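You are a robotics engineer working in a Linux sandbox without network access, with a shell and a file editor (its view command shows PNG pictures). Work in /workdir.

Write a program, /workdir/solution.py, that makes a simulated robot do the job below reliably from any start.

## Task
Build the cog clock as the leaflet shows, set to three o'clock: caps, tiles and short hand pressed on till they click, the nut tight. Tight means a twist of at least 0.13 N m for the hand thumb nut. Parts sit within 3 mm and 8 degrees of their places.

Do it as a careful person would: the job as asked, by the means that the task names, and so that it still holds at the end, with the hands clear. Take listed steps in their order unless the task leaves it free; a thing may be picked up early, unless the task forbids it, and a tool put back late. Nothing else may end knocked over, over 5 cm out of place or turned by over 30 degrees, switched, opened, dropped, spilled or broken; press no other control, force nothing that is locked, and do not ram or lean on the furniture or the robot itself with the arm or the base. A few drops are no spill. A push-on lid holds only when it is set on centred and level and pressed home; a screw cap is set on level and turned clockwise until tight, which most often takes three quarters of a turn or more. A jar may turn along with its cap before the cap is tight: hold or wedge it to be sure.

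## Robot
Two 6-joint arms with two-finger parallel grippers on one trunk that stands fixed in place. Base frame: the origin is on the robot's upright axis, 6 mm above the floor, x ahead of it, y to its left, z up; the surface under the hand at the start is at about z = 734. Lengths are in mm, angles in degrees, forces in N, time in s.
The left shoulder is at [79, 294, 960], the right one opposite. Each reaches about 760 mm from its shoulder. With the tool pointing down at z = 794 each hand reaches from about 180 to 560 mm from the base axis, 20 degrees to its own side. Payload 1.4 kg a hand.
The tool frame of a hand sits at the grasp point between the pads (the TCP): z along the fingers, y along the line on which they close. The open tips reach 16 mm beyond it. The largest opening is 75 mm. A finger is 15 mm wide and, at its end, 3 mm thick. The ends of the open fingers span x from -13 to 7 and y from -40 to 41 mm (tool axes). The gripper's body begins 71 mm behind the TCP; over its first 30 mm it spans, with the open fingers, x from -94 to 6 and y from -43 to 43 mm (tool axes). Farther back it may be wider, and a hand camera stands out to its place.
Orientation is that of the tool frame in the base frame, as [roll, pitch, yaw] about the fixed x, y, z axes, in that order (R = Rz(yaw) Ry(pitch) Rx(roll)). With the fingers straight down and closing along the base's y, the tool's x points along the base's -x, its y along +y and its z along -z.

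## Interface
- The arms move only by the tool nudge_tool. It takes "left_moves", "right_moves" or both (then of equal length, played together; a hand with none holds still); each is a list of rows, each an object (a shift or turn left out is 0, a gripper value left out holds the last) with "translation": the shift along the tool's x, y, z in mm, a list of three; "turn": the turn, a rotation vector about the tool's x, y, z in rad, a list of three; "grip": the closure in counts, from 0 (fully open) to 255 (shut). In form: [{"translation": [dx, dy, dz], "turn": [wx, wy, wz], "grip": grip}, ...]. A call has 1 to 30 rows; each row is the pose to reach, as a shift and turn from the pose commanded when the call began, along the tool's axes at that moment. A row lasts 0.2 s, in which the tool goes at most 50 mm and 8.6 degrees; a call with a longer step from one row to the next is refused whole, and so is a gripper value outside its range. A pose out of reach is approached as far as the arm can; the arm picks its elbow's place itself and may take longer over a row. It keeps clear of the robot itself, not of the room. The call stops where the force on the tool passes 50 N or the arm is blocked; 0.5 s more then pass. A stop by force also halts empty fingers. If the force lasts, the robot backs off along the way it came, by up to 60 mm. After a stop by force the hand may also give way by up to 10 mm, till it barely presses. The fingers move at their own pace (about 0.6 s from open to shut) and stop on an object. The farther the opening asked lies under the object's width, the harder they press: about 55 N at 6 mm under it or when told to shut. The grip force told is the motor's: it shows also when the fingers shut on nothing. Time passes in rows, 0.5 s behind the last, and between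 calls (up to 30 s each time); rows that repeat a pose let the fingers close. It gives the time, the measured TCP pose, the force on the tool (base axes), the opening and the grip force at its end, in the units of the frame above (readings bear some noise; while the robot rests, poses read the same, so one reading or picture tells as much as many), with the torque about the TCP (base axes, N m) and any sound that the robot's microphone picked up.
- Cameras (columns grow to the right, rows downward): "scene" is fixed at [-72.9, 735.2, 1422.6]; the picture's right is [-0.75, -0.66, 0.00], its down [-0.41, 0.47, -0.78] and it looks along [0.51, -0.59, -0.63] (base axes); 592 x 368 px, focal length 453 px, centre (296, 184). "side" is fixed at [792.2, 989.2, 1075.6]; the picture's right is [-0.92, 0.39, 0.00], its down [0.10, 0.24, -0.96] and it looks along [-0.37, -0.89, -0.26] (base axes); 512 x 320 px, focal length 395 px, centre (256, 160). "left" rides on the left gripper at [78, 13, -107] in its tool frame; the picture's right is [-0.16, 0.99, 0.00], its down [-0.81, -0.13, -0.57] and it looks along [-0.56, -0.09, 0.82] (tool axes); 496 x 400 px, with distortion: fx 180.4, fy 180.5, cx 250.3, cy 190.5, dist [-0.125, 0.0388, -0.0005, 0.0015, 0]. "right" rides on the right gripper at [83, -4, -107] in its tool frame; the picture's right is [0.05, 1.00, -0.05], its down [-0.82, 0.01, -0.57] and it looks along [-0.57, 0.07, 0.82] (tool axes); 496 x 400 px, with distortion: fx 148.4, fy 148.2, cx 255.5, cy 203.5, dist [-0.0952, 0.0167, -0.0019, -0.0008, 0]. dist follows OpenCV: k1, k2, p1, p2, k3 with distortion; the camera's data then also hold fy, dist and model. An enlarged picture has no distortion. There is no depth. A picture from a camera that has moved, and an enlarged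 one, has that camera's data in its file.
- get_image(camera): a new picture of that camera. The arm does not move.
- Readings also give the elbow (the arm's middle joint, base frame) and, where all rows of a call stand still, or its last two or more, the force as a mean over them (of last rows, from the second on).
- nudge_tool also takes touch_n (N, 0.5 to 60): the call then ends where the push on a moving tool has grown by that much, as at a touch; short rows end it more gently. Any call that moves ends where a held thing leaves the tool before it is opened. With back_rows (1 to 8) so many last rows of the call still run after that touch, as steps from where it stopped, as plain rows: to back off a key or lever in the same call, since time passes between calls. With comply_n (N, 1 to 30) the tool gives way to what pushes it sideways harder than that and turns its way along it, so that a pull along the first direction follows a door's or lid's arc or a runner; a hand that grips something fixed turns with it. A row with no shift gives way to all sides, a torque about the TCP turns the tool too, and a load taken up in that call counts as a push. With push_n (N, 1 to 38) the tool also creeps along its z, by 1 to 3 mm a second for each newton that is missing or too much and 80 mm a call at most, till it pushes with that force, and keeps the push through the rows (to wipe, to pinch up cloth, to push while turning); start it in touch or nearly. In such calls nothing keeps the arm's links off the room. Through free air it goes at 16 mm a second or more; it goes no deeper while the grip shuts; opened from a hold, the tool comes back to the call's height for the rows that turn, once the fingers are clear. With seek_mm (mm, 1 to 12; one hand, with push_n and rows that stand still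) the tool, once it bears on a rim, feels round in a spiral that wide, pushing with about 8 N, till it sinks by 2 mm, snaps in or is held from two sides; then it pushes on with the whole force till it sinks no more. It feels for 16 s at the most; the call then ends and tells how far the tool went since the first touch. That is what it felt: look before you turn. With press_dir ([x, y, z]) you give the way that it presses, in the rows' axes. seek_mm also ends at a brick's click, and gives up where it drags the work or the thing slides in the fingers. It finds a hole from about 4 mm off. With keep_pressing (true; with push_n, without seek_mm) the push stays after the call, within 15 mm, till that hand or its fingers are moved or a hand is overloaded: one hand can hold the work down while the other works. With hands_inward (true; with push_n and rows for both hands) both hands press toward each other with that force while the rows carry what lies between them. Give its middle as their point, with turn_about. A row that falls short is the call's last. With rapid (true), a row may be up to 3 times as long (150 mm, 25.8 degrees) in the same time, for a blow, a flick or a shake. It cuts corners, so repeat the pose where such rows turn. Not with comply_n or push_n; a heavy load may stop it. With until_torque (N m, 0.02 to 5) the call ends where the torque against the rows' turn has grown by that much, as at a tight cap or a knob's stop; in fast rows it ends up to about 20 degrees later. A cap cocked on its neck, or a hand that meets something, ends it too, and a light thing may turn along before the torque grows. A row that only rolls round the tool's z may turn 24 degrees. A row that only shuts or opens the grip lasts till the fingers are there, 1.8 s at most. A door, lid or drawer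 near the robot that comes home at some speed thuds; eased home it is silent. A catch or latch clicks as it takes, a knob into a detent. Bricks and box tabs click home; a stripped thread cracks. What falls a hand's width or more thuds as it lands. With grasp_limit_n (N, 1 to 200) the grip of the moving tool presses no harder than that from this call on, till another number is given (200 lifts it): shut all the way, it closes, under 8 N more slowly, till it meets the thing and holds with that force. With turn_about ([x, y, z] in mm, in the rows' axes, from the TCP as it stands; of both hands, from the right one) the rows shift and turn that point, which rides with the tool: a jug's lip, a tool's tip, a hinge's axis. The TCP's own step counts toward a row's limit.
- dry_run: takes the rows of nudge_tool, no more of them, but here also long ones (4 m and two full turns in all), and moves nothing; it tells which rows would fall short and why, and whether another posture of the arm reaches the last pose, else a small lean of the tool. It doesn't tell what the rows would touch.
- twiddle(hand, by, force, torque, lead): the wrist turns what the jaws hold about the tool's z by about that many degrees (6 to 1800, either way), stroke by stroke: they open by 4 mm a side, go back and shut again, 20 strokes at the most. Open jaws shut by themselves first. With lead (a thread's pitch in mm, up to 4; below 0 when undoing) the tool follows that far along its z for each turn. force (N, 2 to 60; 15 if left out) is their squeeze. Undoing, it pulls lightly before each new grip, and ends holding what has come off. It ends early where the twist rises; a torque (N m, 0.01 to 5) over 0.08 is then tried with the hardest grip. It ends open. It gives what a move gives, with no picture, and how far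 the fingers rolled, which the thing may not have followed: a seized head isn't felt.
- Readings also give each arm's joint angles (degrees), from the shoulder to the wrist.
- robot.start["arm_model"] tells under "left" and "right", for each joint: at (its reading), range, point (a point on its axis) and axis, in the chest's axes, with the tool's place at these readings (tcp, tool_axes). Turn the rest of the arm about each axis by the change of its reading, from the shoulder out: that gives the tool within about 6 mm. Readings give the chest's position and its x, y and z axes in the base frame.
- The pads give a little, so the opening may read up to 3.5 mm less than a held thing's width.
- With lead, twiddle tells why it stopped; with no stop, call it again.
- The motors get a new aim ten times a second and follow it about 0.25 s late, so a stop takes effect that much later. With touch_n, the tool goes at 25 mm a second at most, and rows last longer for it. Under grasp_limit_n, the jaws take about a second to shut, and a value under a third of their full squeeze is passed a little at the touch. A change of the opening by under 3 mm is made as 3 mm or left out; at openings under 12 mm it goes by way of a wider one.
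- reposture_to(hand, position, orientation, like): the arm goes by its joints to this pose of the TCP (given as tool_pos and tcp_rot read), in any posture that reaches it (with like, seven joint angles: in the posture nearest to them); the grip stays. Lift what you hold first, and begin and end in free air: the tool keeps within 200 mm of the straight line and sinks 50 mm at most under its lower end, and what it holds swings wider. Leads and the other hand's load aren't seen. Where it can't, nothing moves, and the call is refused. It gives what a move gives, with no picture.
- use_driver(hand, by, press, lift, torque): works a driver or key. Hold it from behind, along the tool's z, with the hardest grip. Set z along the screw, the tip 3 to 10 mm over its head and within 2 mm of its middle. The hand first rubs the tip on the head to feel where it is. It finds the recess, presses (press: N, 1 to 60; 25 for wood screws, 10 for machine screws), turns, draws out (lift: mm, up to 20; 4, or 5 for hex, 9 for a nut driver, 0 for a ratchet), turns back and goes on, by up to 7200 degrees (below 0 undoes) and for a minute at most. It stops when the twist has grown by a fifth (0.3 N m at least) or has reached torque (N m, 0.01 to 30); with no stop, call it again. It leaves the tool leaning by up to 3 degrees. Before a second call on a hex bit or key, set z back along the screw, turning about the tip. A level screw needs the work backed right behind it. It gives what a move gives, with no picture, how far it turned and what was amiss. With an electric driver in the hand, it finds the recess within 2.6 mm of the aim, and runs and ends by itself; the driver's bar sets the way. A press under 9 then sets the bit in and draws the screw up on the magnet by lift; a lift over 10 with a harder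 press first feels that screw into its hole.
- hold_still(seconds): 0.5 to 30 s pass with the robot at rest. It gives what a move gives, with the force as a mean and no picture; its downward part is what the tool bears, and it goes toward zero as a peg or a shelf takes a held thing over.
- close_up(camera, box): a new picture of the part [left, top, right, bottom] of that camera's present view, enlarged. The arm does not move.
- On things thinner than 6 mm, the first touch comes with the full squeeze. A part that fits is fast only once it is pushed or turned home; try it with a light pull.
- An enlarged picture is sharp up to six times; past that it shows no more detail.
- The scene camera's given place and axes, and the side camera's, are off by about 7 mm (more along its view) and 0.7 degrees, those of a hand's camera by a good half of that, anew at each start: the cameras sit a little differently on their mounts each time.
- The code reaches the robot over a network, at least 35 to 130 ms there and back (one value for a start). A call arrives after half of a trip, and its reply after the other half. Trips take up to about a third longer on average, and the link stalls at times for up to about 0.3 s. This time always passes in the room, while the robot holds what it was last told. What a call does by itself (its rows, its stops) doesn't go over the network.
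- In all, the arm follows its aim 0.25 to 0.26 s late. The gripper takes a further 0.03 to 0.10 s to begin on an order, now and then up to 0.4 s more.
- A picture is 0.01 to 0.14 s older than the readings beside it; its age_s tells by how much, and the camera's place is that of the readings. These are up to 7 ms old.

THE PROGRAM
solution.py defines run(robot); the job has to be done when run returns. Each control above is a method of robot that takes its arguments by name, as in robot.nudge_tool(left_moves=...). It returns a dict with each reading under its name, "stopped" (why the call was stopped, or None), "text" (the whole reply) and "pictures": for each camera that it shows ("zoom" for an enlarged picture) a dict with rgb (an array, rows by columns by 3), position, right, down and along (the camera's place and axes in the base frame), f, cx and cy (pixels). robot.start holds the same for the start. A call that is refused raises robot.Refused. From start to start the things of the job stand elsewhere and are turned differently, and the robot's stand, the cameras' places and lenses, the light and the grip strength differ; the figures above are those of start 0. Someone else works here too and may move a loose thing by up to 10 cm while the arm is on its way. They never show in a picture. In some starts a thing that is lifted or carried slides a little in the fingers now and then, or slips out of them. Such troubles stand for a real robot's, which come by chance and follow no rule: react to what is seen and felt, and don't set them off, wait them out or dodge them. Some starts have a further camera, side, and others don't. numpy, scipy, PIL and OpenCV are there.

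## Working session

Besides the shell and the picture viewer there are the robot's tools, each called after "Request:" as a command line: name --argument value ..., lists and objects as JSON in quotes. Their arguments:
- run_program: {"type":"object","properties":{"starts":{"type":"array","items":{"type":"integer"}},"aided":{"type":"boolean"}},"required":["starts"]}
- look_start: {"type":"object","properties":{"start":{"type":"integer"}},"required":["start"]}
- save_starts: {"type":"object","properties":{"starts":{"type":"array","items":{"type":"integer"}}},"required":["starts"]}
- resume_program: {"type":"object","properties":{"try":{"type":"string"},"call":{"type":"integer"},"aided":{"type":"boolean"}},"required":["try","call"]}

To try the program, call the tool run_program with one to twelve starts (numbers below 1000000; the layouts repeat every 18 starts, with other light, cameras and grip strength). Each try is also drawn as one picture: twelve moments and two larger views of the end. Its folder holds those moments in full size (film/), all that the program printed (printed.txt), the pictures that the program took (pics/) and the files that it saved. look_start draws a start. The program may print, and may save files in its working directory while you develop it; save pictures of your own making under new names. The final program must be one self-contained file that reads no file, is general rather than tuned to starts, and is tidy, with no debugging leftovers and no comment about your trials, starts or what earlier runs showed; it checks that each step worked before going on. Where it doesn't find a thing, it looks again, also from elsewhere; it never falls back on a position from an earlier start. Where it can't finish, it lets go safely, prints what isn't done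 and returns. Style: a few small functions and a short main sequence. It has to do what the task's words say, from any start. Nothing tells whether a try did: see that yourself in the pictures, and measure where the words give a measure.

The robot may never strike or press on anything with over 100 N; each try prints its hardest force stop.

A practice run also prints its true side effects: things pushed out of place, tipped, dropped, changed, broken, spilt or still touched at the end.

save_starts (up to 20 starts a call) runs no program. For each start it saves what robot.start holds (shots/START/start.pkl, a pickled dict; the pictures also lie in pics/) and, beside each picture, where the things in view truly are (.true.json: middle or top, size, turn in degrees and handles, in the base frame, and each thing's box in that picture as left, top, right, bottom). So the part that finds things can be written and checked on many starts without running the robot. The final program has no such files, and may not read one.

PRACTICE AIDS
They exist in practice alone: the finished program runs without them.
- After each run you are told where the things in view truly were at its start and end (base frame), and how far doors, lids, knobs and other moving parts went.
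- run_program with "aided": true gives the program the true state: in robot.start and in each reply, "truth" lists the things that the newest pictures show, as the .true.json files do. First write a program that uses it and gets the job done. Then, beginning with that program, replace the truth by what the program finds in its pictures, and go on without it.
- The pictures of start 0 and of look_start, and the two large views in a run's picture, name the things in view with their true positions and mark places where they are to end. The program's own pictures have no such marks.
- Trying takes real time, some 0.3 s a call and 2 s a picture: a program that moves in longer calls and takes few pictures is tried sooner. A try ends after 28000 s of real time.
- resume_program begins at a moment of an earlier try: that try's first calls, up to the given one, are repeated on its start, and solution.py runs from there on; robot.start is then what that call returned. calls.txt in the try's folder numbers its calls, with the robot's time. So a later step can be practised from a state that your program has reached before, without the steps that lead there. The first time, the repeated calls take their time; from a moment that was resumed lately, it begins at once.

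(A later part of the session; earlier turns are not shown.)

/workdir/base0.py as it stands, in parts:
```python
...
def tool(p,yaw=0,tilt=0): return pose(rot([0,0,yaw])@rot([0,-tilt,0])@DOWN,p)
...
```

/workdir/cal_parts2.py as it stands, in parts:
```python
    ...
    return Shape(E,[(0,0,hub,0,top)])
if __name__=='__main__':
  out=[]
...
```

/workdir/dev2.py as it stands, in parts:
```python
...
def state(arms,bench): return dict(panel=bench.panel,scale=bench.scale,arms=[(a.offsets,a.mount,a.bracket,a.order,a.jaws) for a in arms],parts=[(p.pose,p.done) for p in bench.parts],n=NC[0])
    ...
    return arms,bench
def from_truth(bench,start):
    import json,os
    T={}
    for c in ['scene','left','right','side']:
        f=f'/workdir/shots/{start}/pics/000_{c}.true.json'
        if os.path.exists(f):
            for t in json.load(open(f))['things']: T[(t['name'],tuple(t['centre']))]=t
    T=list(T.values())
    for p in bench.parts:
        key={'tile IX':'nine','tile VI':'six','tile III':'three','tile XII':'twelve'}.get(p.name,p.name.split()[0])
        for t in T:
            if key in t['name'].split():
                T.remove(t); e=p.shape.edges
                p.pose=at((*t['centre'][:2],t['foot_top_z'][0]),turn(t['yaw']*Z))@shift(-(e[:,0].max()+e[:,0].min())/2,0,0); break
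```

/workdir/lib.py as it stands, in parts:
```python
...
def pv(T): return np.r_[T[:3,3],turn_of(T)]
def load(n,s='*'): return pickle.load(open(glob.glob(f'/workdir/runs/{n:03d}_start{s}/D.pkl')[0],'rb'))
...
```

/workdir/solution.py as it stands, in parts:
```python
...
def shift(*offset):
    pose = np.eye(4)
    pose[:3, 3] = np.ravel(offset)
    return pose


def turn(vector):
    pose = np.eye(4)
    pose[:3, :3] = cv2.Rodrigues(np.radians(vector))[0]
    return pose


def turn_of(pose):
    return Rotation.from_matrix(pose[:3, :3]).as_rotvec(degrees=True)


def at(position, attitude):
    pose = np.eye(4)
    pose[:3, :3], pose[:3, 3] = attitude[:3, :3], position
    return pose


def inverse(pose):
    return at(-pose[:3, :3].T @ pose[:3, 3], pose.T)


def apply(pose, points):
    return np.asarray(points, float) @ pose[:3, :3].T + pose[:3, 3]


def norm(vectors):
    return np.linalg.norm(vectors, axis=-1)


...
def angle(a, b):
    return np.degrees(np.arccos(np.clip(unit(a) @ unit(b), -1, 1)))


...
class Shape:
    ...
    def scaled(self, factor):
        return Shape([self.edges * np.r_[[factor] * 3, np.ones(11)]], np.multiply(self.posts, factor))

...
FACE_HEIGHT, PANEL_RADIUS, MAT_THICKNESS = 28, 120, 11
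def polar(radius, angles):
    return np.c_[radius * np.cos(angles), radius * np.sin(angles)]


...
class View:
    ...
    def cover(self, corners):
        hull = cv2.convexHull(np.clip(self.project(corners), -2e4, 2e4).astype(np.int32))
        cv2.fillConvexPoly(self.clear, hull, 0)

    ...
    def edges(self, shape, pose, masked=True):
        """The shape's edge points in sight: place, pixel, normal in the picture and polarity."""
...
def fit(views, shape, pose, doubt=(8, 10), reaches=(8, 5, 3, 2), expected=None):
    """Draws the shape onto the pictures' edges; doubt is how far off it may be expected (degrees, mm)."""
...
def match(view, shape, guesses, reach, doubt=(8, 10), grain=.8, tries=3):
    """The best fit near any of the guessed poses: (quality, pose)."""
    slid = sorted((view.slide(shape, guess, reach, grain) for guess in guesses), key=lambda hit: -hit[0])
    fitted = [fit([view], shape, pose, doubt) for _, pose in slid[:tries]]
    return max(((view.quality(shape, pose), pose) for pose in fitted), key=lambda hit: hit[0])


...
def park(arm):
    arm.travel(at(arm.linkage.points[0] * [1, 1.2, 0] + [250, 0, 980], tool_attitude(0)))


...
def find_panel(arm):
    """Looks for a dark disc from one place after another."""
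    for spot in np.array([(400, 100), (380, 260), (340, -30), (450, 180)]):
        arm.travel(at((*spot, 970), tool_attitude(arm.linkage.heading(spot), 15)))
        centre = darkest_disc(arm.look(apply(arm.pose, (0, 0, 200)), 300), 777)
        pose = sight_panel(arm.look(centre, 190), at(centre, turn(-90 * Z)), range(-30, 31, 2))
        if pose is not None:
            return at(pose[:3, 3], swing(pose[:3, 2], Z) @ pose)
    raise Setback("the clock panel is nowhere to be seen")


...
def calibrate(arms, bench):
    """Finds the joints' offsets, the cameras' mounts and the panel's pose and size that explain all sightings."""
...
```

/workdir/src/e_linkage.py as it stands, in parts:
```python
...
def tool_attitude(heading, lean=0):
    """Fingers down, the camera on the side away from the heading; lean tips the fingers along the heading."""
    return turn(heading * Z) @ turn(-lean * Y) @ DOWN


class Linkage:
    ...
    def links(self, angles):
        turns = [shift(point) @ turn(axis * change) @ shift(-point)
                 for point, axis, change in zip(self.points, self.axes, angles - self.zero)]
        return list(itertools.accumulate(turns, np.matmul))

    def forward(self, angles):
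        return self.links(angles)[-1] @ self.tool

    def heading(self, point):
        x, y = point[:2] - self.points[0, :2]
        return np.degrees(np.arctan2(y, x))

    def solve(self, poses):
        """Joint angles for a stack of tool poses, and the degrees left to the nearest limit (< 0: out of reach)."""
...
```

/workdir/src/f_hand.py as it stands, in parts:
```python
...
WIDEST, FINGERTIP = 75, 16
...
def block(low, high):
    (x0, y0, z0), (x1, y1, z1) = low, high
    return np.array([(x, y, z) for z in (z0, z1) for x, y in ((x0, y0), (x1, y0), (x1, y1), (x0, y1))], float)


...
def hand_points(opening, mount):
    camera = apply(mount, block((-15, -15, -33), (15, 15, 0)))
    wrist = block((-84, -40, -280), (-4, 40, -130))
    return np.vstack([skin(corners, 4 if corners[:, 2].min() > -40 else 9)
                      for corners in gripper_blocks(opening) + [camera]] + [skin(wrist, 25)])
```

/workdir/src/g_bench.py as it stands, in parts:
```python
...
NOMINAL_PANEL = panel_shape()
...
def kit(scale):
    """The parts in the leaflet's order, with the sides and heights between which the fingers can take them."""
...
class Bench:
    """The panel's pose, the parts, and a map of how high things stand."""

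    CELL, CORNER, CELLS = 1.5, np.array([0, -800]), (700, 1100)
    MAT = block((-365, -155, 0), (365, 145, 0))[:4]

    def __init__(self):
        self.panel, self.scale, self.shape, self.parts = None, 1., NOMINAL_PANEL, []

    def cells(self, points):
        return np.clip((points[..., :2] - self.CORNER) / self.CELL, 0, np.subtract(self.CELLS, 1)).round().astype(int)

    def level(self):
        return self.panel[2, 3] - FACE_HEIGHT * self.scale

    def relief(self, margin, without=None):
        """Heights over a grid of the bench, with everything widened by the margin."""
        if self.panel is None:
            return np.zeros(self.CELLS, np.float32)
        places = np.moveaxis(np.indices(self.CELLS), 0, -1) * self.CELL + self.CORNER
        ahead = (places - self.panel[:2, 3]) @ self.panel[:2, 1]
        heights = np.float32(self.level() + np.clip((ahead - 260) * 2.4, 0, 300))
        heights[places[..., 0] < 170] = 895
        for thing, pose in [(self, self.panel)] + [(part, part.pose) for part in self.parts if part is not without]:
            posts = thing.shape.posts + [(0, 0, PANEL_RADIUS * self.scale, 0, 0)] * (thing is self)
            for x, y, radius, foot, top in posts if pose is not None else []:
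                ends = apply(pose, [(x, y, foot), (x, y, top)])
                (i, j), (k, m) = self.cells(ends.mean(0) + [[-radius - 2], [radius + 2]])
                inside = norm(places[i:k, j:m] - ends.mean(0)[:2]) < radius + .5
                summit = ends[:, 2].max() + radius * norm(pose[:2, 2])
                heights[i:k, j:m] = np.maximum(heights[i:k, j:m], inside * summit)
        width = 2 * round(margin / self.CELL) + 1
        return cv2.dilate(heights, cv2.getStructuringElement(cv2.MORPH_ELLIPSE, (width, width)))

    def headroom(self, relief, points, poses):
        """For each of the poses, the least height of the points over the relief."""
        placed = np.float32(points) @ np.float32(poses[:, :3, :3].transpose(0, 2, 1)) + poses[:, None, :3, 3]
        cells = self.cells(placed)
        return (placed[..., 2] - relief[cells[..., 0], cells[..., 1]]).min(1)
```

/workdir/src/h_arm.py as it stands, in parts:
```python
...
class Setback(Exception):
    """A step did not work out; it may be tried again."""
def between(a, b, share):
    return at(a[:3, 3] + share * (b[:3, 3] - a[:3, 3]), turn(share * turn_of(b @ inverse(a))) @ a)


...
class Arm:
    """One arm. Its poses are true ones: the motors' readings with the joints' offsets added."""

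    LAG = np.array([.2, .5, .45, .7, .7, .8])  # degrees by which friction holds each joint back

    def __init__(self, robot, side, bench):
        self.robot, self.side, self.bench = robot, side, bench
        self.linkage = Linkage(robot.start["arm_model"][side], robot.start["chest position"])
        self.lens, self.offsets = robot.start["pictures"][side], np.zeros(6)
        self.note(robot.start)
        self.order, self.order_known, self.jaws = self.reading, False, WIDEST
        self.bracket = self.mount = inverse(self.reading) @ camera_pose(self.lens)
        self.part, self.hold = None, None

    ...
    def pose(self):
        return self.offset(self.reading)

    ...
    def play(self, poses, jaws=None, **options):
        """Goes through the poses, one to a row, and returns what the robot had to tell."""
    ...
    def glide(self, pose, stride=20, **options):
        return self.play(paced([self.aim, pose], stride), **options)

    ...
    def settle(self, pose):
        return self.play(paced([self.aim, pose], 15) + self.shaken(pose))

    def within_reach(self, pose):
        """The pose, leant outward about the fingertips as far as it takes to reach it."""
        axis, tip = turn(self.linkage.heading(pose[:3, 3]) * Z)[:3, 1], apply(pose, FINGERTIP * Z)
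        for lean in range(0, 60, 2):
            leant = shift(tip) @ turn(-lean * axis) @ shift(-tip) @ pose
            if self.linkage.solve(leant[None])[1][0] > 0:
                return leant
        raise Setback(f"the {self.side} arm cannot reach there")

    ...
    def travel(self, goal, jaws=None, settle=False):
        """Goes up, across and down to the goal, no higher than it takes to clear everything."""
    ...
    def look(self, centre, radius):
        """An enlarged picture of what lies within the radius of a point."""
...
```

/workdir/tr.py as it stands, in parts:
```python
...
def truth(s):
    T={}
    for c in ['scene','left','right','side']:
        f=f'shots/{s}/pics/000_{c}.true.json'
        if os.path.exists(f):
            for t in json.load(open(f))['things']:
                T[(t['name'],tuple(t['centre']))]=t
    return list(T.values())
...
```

View /workdir/v/a.png

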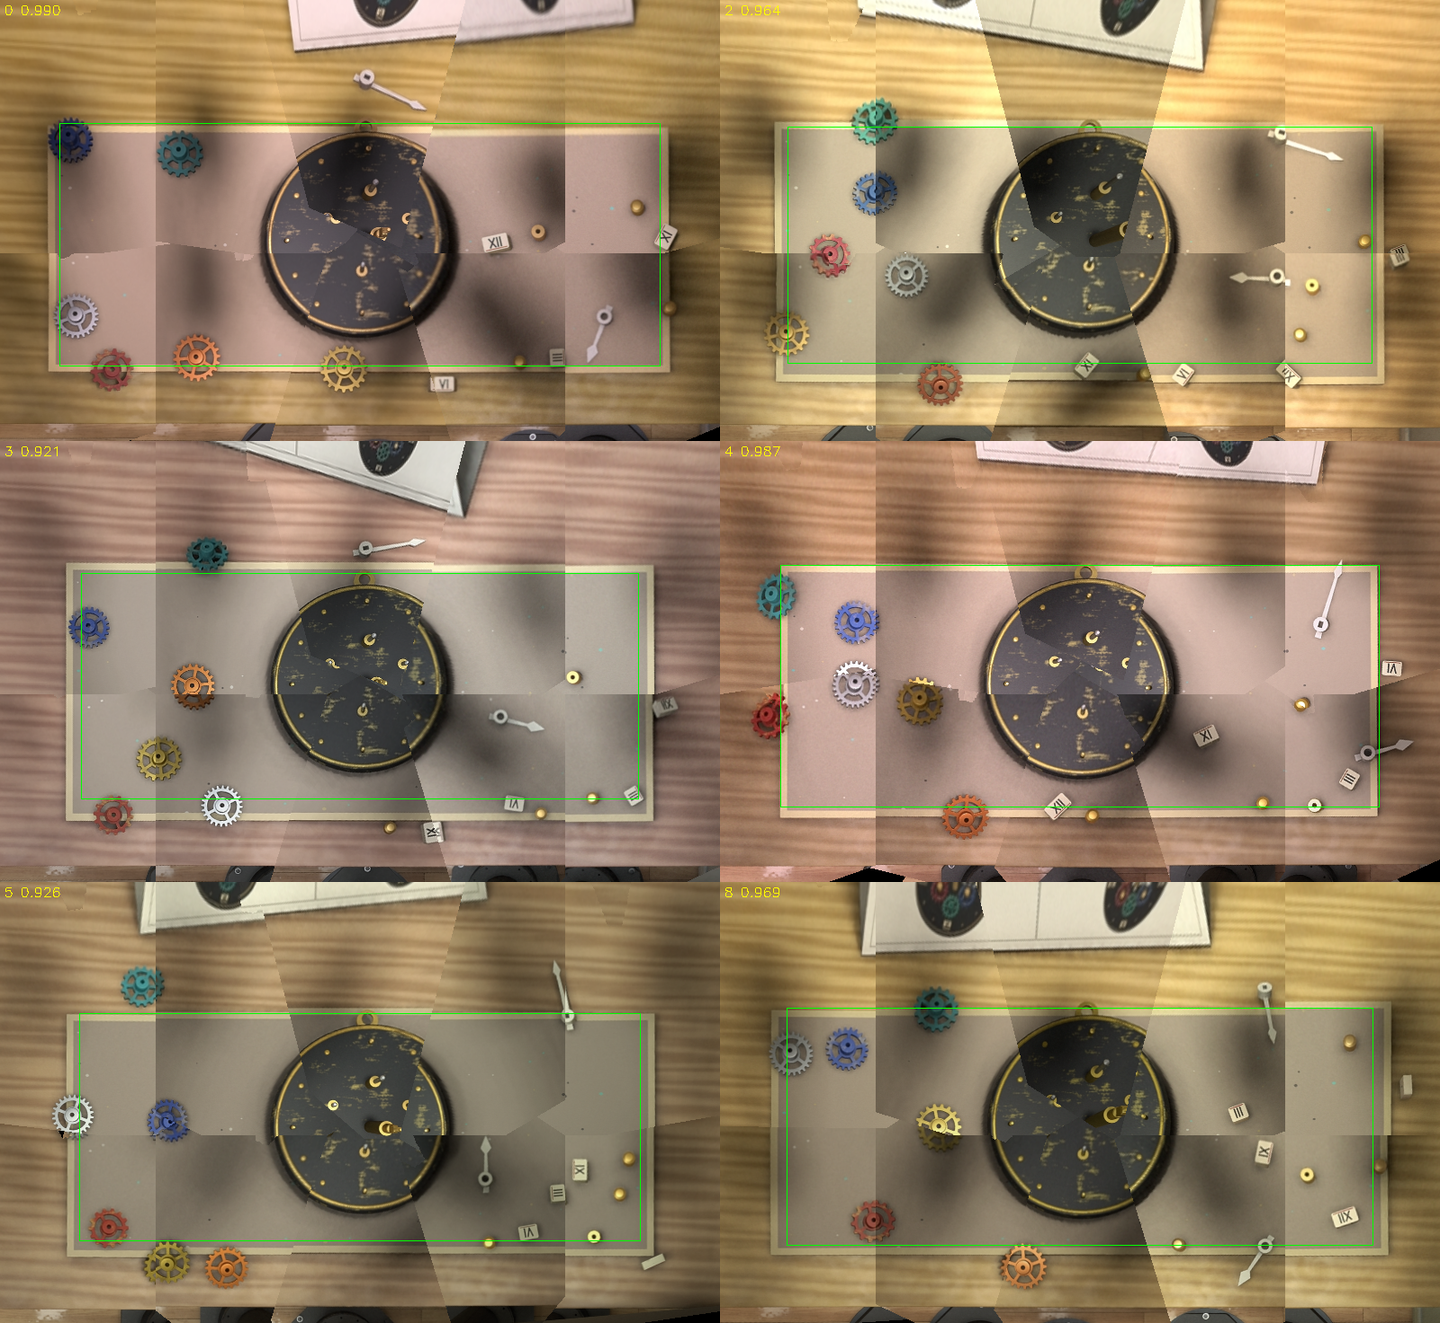

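```bash
cd /workdir
python3 - <<'EOF'
s=open('src/g_bench.py').read()
s=s.replace("    MAT = block((-365, -155, 0), (365, 145, 0))[:4]\n","")
s=s.replace("NOMINAL_PANEL, []\n","NOMINAL_PANEL, []\n        self.mat = np.array([[-370., -160], [370, 150]])\n")
a=s.index("    def level(self)"); b=s.index("        heights[places[..., 0] < 170]")
s=s[:a]+'''    def local(self, points):
        return (points[..., :2] - self.panel[:2, 3]) @ self.panel[:2, :2]

    def inset(self, points):
        """How far the points lie within the mat's edge."""
        local = self.local(points)
        return np.minimum(local - self.mat[0], self.mat[1] - local).min(-1)

    def ground(self, points):
        return self.panel[2, 3] - FACE_HEIGHT * self.scale - MAT_THICKNESS * (self.inset(points) < 0)

    def dial(self):
        """The panel's shape, as far as the parts on it leave it in sight."""
        posts = [(*apply(part.seat, (x, y, 0))[:2], radius, foot + part.seat[2, 3], top + part.seat[2, 3])
                 for part in self.parts if part.done for x, y, radius, foot, top in part.shape.posts]
        return Shape([self.shape.edges], self.shape.posts + posts)

    def relief(self, margin, without=None):
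        """Heights over a grid of the bench, with the leaflet and the robot's shelf, all widened by the margin."""
        if self.panel is None:
            return np.zeros(self.CELLS, np.float32)
        places = np.moveaxis(np.indices(self.CELLS), 0, -1) * self.CELL + self.CORNER
        heights = np.float32(self.ground(places) + np.clip((self.local(places)[..., 1] - 240) * 2.4, 0, 300))
'''+s[b:]
s=s.replace("1.5, np.array([0, -800]), (700, 1100)","1.5, np.array([140, -560]), (520, 820)")
open('src/g_bench.py','w').write(s)
s=open('src/f_hand.py').read()
s=s.replace('''    wrist = block((-84, -40, -280), (-4, 40, -130))
''','''    rod, wrist = block((0, -8, -128), (85, 8, -112)), block((-84, -40, -280), (-4, 40, -130))
''').replace("+ [camera]]","+ [camera, rod]]")
open('src/f_hand.py','w').write(s)
s=open('src/e_linkage.py').read()
s=s.replace('''    def heading(self, point):''','''    def torques(self, angles, point, force):
        """What the joints bear (N m) when the hand pushes with this force at this point."""
        return np.array([link[:3, :3] @ axis @ np.cross(point - apply(link, origin), force) / 1000
                         for link, origin, axis in zip(self.links(angles), self.points, self.axes)])

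    def heading(self, point):''')
open('src/e_linkage.py','w').write(s)
s=open('src/h_arm.py').read()
s=s.replace('''each joint back
''','''each joint back
    GIVE = np.degrees(1 / np.array([300, 330, 400, 28, 28, 28]))  # degrees for each N m
''')
s=s.replace('''    def within_reach(self''','''    def loaded(self, pose, force):
        """The pose to order so that the fingertips, held back at this pose, push straight down with the force."""
        angles = self.linkage.angles(pose)
        torques = self.linkage.torques(angles, apply(pose, FINGERTIP * Z), -force * Z)
        return self.linkage.forward(angles + self.GIVE * torques)

    def within_reach(self''')
open('src/h_arm.py','w').write(s)
EOF
cat > src/k_plan.py <<'EOF'
# ---------------------------------------------------------------- choosing grips

LEANS = np.arange(-55, 66, 5)


def grips(part):
    """Poses of the tool in the part's frame, by heading and lean, with the fingertips just above its foot."""
    def grip(heading, lean):
        x, sine = np.clip(lean / 8 - 1, -6, 4), np.sin(np.radians(lean))
        rise = part.collar + .8 + max((5 - x) * sine, (-8 - x) * sine)
        return shift(rise * Z) @ tool_attitude(heading, lean) @ shift(-x, 0, -FINGERTIP)

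    return np.array([[grip(heading, lean) for lean in LEANS]
                     for heading in range(0, 360, 90 if part.kind == "tile" else 15)])


def width(part, grip):
    return part.sides[abs(grip[:2, 1]).argmax()]


def strain(arm, part, pose, holds, fussiness=1.):
    """How awkward each grip is for the arm with the part at this pose; infinite where it cannot be had."""
    flat_holds = holds.reshape(-1, 4, 4)
    tools, widths = pose @ flat_holds, np.array([width(part, grip) for grip in flat_holds])
    angles, margin = arm.linkage.solve(tools)
    lean = angle(-tools[:, 2, :3], np.array([.14, 0, 1]))
    room, relief = np.full(len(tools), -np.inf), arm.bench.relief(1.5, part)
    for size in set(widths):
        some = (widths == size) & (margin > 1) & (lean < 50)
        room[some] = arm.bench.headroom(relief, hand_points(size + 11, arm.mount), tools[some])
    cost = fussiness * (lean / 20) ** 2 + 6 / np.maximum(margin, 1) + (angles[:, 5] / 120) ** 2 + np.maximum(-room, 0)
    return np.where(room > -4, cost, np.inf).reshape(holds.shape[:-2])


def direct_plan(arms, part, pose):
    """The best way to take the part at this pose and seat it with one grip: (cost, arm, grip)."""
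    holds, plans = grips(part), []
    for arm in arms:
        seating = strain(arm, part, arm.bench.panel @ part.seat, holds, 2)
        costs = strain(arm, part, pose, holds) + (seating.min(0) if part.round else seating)
        plans.append((costs.min(), arm, holds.reshape(-1, 4, 4)[costs.argmin()]))
    return min(plans, key=lambda plan: plan[0])


def best_turn(arm, pose, fussiness):
    """The pose for the held part, turned about its axis as suits the arm best."""
    turns = np.array([turn(by * Z) for by in range(0, 360, 6)])
    costs = strain(arm, arm.part, pose, turns @ inverse(arm.hold), fussiness)
    return pose @ turns[costs.argmin()]


EOF
cat > t7.py <<'EOF'
import os
START=int(os.getcwd().split('start')[-1]); rng=np.random.default_rng(START); LOG=[]
_extra=extra
def extra(t): return ' | '.join(x for x in _extra(t).split(' | ') if 'joints allow' not in x)
def err(arm,pose): return apply(arm.pose,12*Z)-apply(pose,12*Z)
def droop(arm,tag): LOG.append(dict(k='droop',tag=tag,side=arm.side,q=arm.linkage.angles(arm.order),e=arm.linkage.angles(arm.reading)-arm.linkage.angles(arm.order)))
def pick(arm,part,g):
    bench=arm.bench; TAG[0]='pick'
    arm.travel(shift(0,0,22)@part.pose@g,jaws=width(part,g)+12)
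    r=norm(part.shape.edges[:,:2]).max()+22
    v=arm.look(apply(part.pose,5*Z),r)
    q,P=match(v,part.shape,[part.pose@turn(a*Z) for a in (-4,-2,0,2,4)],18,doubt=(2,3))
    print(part.name,arm.side,'lean %.0f'%angle(g[:3,2],-Z),'seen %.2f'%q,pv(P)[:3]-pv(part.pose)[:3],'over ground %.1f'%(P[2,3]-bench.ground(P[:3,3]))); part.pose=P
    if q<.3: raise Setback('gone')
    T=part.pose@g
    arm.settle(T); print('  down',err(arm,T),arm.force)
    arm.play([arm.aim]*2,jaws=0); arm.part,arm.hold=part,inverse(arm.pose)@part.pose; arm.hold[1,3]=0
    print('  open',arm.opening,extra(arm.reply)); part.pose=None
    arm.glide(arm.within_reach(shift(0,0,20)@arm.aim)); held(arm,1)
def held(arm,say=0):
    part=arm.part; TAG[0]='held'; r=norm(part.shape.edges[:,:2]).max()+10
    v=arm.look(apply(arm.pose@arm.hold,5*Z),r); tool=v.pose@inverse(arm.mount)
    q,P=match(v,part.shape,[tool@arm.hold],5,doubt=(3,1.5)); h=inverse(tool)@P
    if say or q<.35: print('  held %.2f'%q,h[:3,3]-arm.hold[:3,3],turn_of(h@inverse(arm.hold)))
    arm.hold=h; return v,P
def sight(arm):
    v,P=held(arm); b=arm.bench; TAG[0]='panel'; w=arm.look(b.panel[:3,3],150)
    for u in (v,w): u.cover(apply(P,arm.part.shape.edges[:,:3]))
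    sh=b.dial(); q,pan=match(w,sh,[b.panel],8,(1,3)); pan=fit([v,w],sh,pan,(1,3),(4,2))
    if q<.35: print('  panel %.2f'%q,pv(pan)-pv(b.panel))
    return pan,P
def stir(arm,a,b,mode):
    n=10; qs=[arm.linkage.angles(between(a,b,(i+1)/n)) for i in range(n)]
    if mode=='B': qs=[q+1.3*arm.LAG*(-1)**i*np.array([1,1,1,1,1,0])*np.array([(-1)**(i//3),1,1,1,(-1)**(i//3),0]) for i,q in enumerate(qs)]
    if mode=='C': qs=[q+1.7*arm.LAG*[0,0,0,np.cos(i*1.4),np.sin(i*1.4),0] for i,q in enumerate(qs)]
    return arm.play([arm.linkage.forward(q) for q in qs]+[b])
def insert(arm,part):
    b=arm.bench; seat=inverse(b.panel)@best_turn(arm,b.panel@part.seat,2) if part.round else part.seat
    arm.travel(b.panel@seat@shift(0,0,part.pin+7)@inverse(arm.hold),settle=True); droop(arm,'travel')
    pan,P=sight(arm); modes=list(rng.permutation(list('ABC')))+['C']*5
    deep=min(part.pin,7)
    for k,mode in enumerate(modes):
        if part.kind=='nut' and k<3: continue
        off=polar(1.5,rng.uniform(0,7,1))[0]*(k<3)
        goal=lambda z:pan@seat@shift(*off,z)@inverse(arm.hold)
        arm.settle(goal(part.pin+3.5)); droop(arm,'hover'); G=goal(part.pin-deep); pan,P=sight(arm); e0=pv(inverse(pan@seat)@P)
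        t=stir(arm,arm.aim,G,mode); pan1,P=sight(arm); e1=pv(inverse(pan1@seat)@P); ok=e1[2]<part.pin-2
        print('  ',mode,e0[:3],'->',e1,'F %.0f'%arm.force[2],'IN' if ok else 'out',extra(t)); LOG.append(dict(k='try',part=part.name,mode=mode,e0=e0,e1=e1,ok=ok,pin=part.pin,off=off,cam=(inverse(pan@seat)@arm.pose@arm.mount)[:3,3]))
        if (ok and k>=2) or 'click' in t or part.kind=='nut': break
        arm.glide(goal(part.pin+5),4)
    else: raise Setback('no luck')
    if part.kind=='nut': pickle.dump(dict(state(ARMS,b),hold=arm.hold,side=arm.side,pan=pan),open('N.pkl','wb')); return
    t=arm.glide(pan@seat@inverse(arm.hold),3); base=arm.aim
    for f in (0,10,20,28,35) if part.clicks else (0,8):
        if f: t=arm.play([between(arm.aim,arm.loaded(base,f),s) for s in (.33,.67,1)])
        pan1,P=sight(arm); print('   press',f,pv(inverse(pan1@seat)@P),arm.force,extra(t))
        if 'click' in t or arm.reply['stopped']: break
    arm.play([between(arm.aim,base,.5),base]); arm.play([base]*2,jaws=arm.opening+11); arm.part=None
    arm.glide(arm.within_reach(shift(0,0,20)@arm.aim),8); TAG[0]='after'; v=arm.look(apply(pan@seat,5*Z),norm(part.shape.edges[:,:2]).max()+15); w=arm.look(b.panel[:3,3],150)
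    part.pose=b.panel@seat; part.done=True; pan=match(w,b.dial(),[b.panel],8,(1,3))[1]
    q,P=match(v,part.shape,[P],5,doubt=(3,4)); print('  after %.2f'%q,pv(inverse(pan@seat)@P),'cam',(inverse(pan@seat)@v.pose)[:3,3])
def main(robot):
    global ARMS
    bench=Bench(); ARMS=arms=[Arm(robot,s,bench) for s in ('left','right')]
    calibrate(arms,bench); from_truth(bench,START); last=None
    todo={4:[13,14,15],22:[13,14,15],5:[13,14,15],23:[9,10,11],6:[3,6,1],7:[9,12,10],3:[13,14,15],2:[2,5,8],0:[5,2,12],8:[12,9,13]}[START]
    try:
        for i in todo:
            part=bench.parts[i]; c,arm,g=direct_plan(arms,part,part.pose)
            if c==np.inf: print(part.name,'no plan'); continue
            if last not in (None,arm): park(last)
            last=arm
            try: pick(arm,part,g)
            except Setback as e: print(e); continue
            insert(arm,part)
    finally: pickle.dump(LOG,open('L.pkl','wb'))
EOF
cat src/*.py dev2.py t7.py > solution.py
cat > off.py <<'EOF'
from lib import *
exec(open('/workdir/dev2.py').read().split('def run')[0].split('_look=')[0]); exec('def from_truth'+open('/workdir/dev2.py').read().split('def from_truth')[1])
PANELS={}
def setup(st):
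    class R: start=pickle.load(open(f'/workdir/shots/{st}/start.pkl','rb'))
    b=Bench(); arms=[Arm(R,s,b) for s in ('left','right')]
    T=truth(st); t=[t for s in (st%18,st%18+18) for t in truth(s) if t['name']=='clock panel']
    b.scale=[x['size'][0] for x in T if x['name'].startswith('long')][0]/102; z=np.median([x['foot_top_z'][0] for x in T])+28*b.scale
    b.panel=at((*t[0]['centre'][:2],z),turn(t[0]['yaw']*Z))@shift(0,-8,0) if t else at((*PANELS[st%18][:2],z),turn(PANELS[st%18][2]*Z))
    b.shape,b.parts=NOMINAL_PANEL.scaled(b.scale),kit(b.scale); from_truth(b,st); return arms,b
PANELS.update({1:(484,170,-83.3),3:(454,124,-87.7),4:(432,48,-95),5:(407,-9,-94),8:(512,72,-85.4)})
if __name__=='__main__':
  for st in range(18):
    try: arms,b=setup(st)
    except Exception as e: print(st,repr(e)); continue
    t=time.time(); out=[]
    for p in b.parts:
        if p.pose is None: out.append('?'); continue
        c,a,g=direct_plan(arms,p,p.pose); out.append('%s%.0f/%.0f'%(a.side[0],c,angle(g[:3,2],-Z)) if c<99 else '--'); p.pose=b.panel@p.seat
    print(st,b.panel[:2,3].round(),' '.join(out),'%.1fs'%(time.time()-t))
EOF
python3 off.py
```

```text
0 [507. 174.] l1/15 l0/10 l0/10 l3/25 l0/10 l0/10 l0/10 l6/35 ? -- l8/30 l1/10 l2/20 l2/20 l15/45 l3/25 2.9s
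1 [492. 166.] l8/40 l0/10 l1/10 l0/10 l0/10 l0/10 l0/10 r8/40 l2/20 l8/35 l4/10 l1/10 -- l1/15 l4/30 l0/10 3.1s
2 [537. -25.] l4/30 l6/35 l2/20 l3/25 l1/15 l5/30 r0/10 l1/15 ? l1/10 r0/10 r1/10 -- r4/20 r6/35 r1/20 2.7s
3 [454. 124.] l9/35 l0/10 l0/10 l0/10 l0/10 l0/10 l0/10 l0/10 l1/15 l3/0 l4/5 r2/10 -- l0/10 l3/25 r3/25 3.2s
4 [432.  48.] -- l0/10 -- l0/10 l13/25 l0/10 r0/10 l0/10 l0/10 l1/5 r4/5 r1/5 -- r1/10 r1/10 r1/10 3.3s
5 [407.  -9.] l1/20 l0/10 -- l0/10 l0/10 -- r0/10 l0/10 r0/10 r1/10 r2/15 r1/5 -- r1/10 -- r1/10 3.5s
6 [477. 127.] l1/20 l0/10 l0/10 l0/10 l0/10 l0/10 l5/5 l6/5 ? l8/35 -- r6/20 -- l4/20 -- l0/10 3.0s
7 KeyError(7)
8 [522.  80.] l3/25 l1/20 l0/10 l1/15 l0/10 l1/20 r1/20 r4/30 l1/20 l11/40 -- r4/5 -- l2/20 -- r4/30 2.9s
9 [437.  73.] l0/10 l0/10 l8/15 l0/10 l0/10 l0/10 r0/10 l0/10 ? r7/35 -- r1/10 r6/35 r2/15 r1/15 l1/15 3.0s
10 KeyError(10)
11 [529. 133.] l0/10 l1/15 l1/10 l1/15 l0/10 -- l2/20 l1/10 l1/15 -- r5/25 -- -- -- -- ? 2.7s
12 KeyError(12)
13 KeyError(13)
14 KeyError(14)
15 [521.  66.] l0/10 l2/20 l5/25 l1/10 l0/10 l2/20 l1/10 ? ? r22/55 r1/10 r1/15 l5/30 -- r4/30 l1/15 2.6s
16 KeyError(16)
17 [495. 162.] l6/35 l0/10 l0/10 l0/10 l0/10 l0/10 l1/10 ? ? l1/10 r3/25 l0/10 -- l2/20 l6/35 l4/30 2.6s
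```

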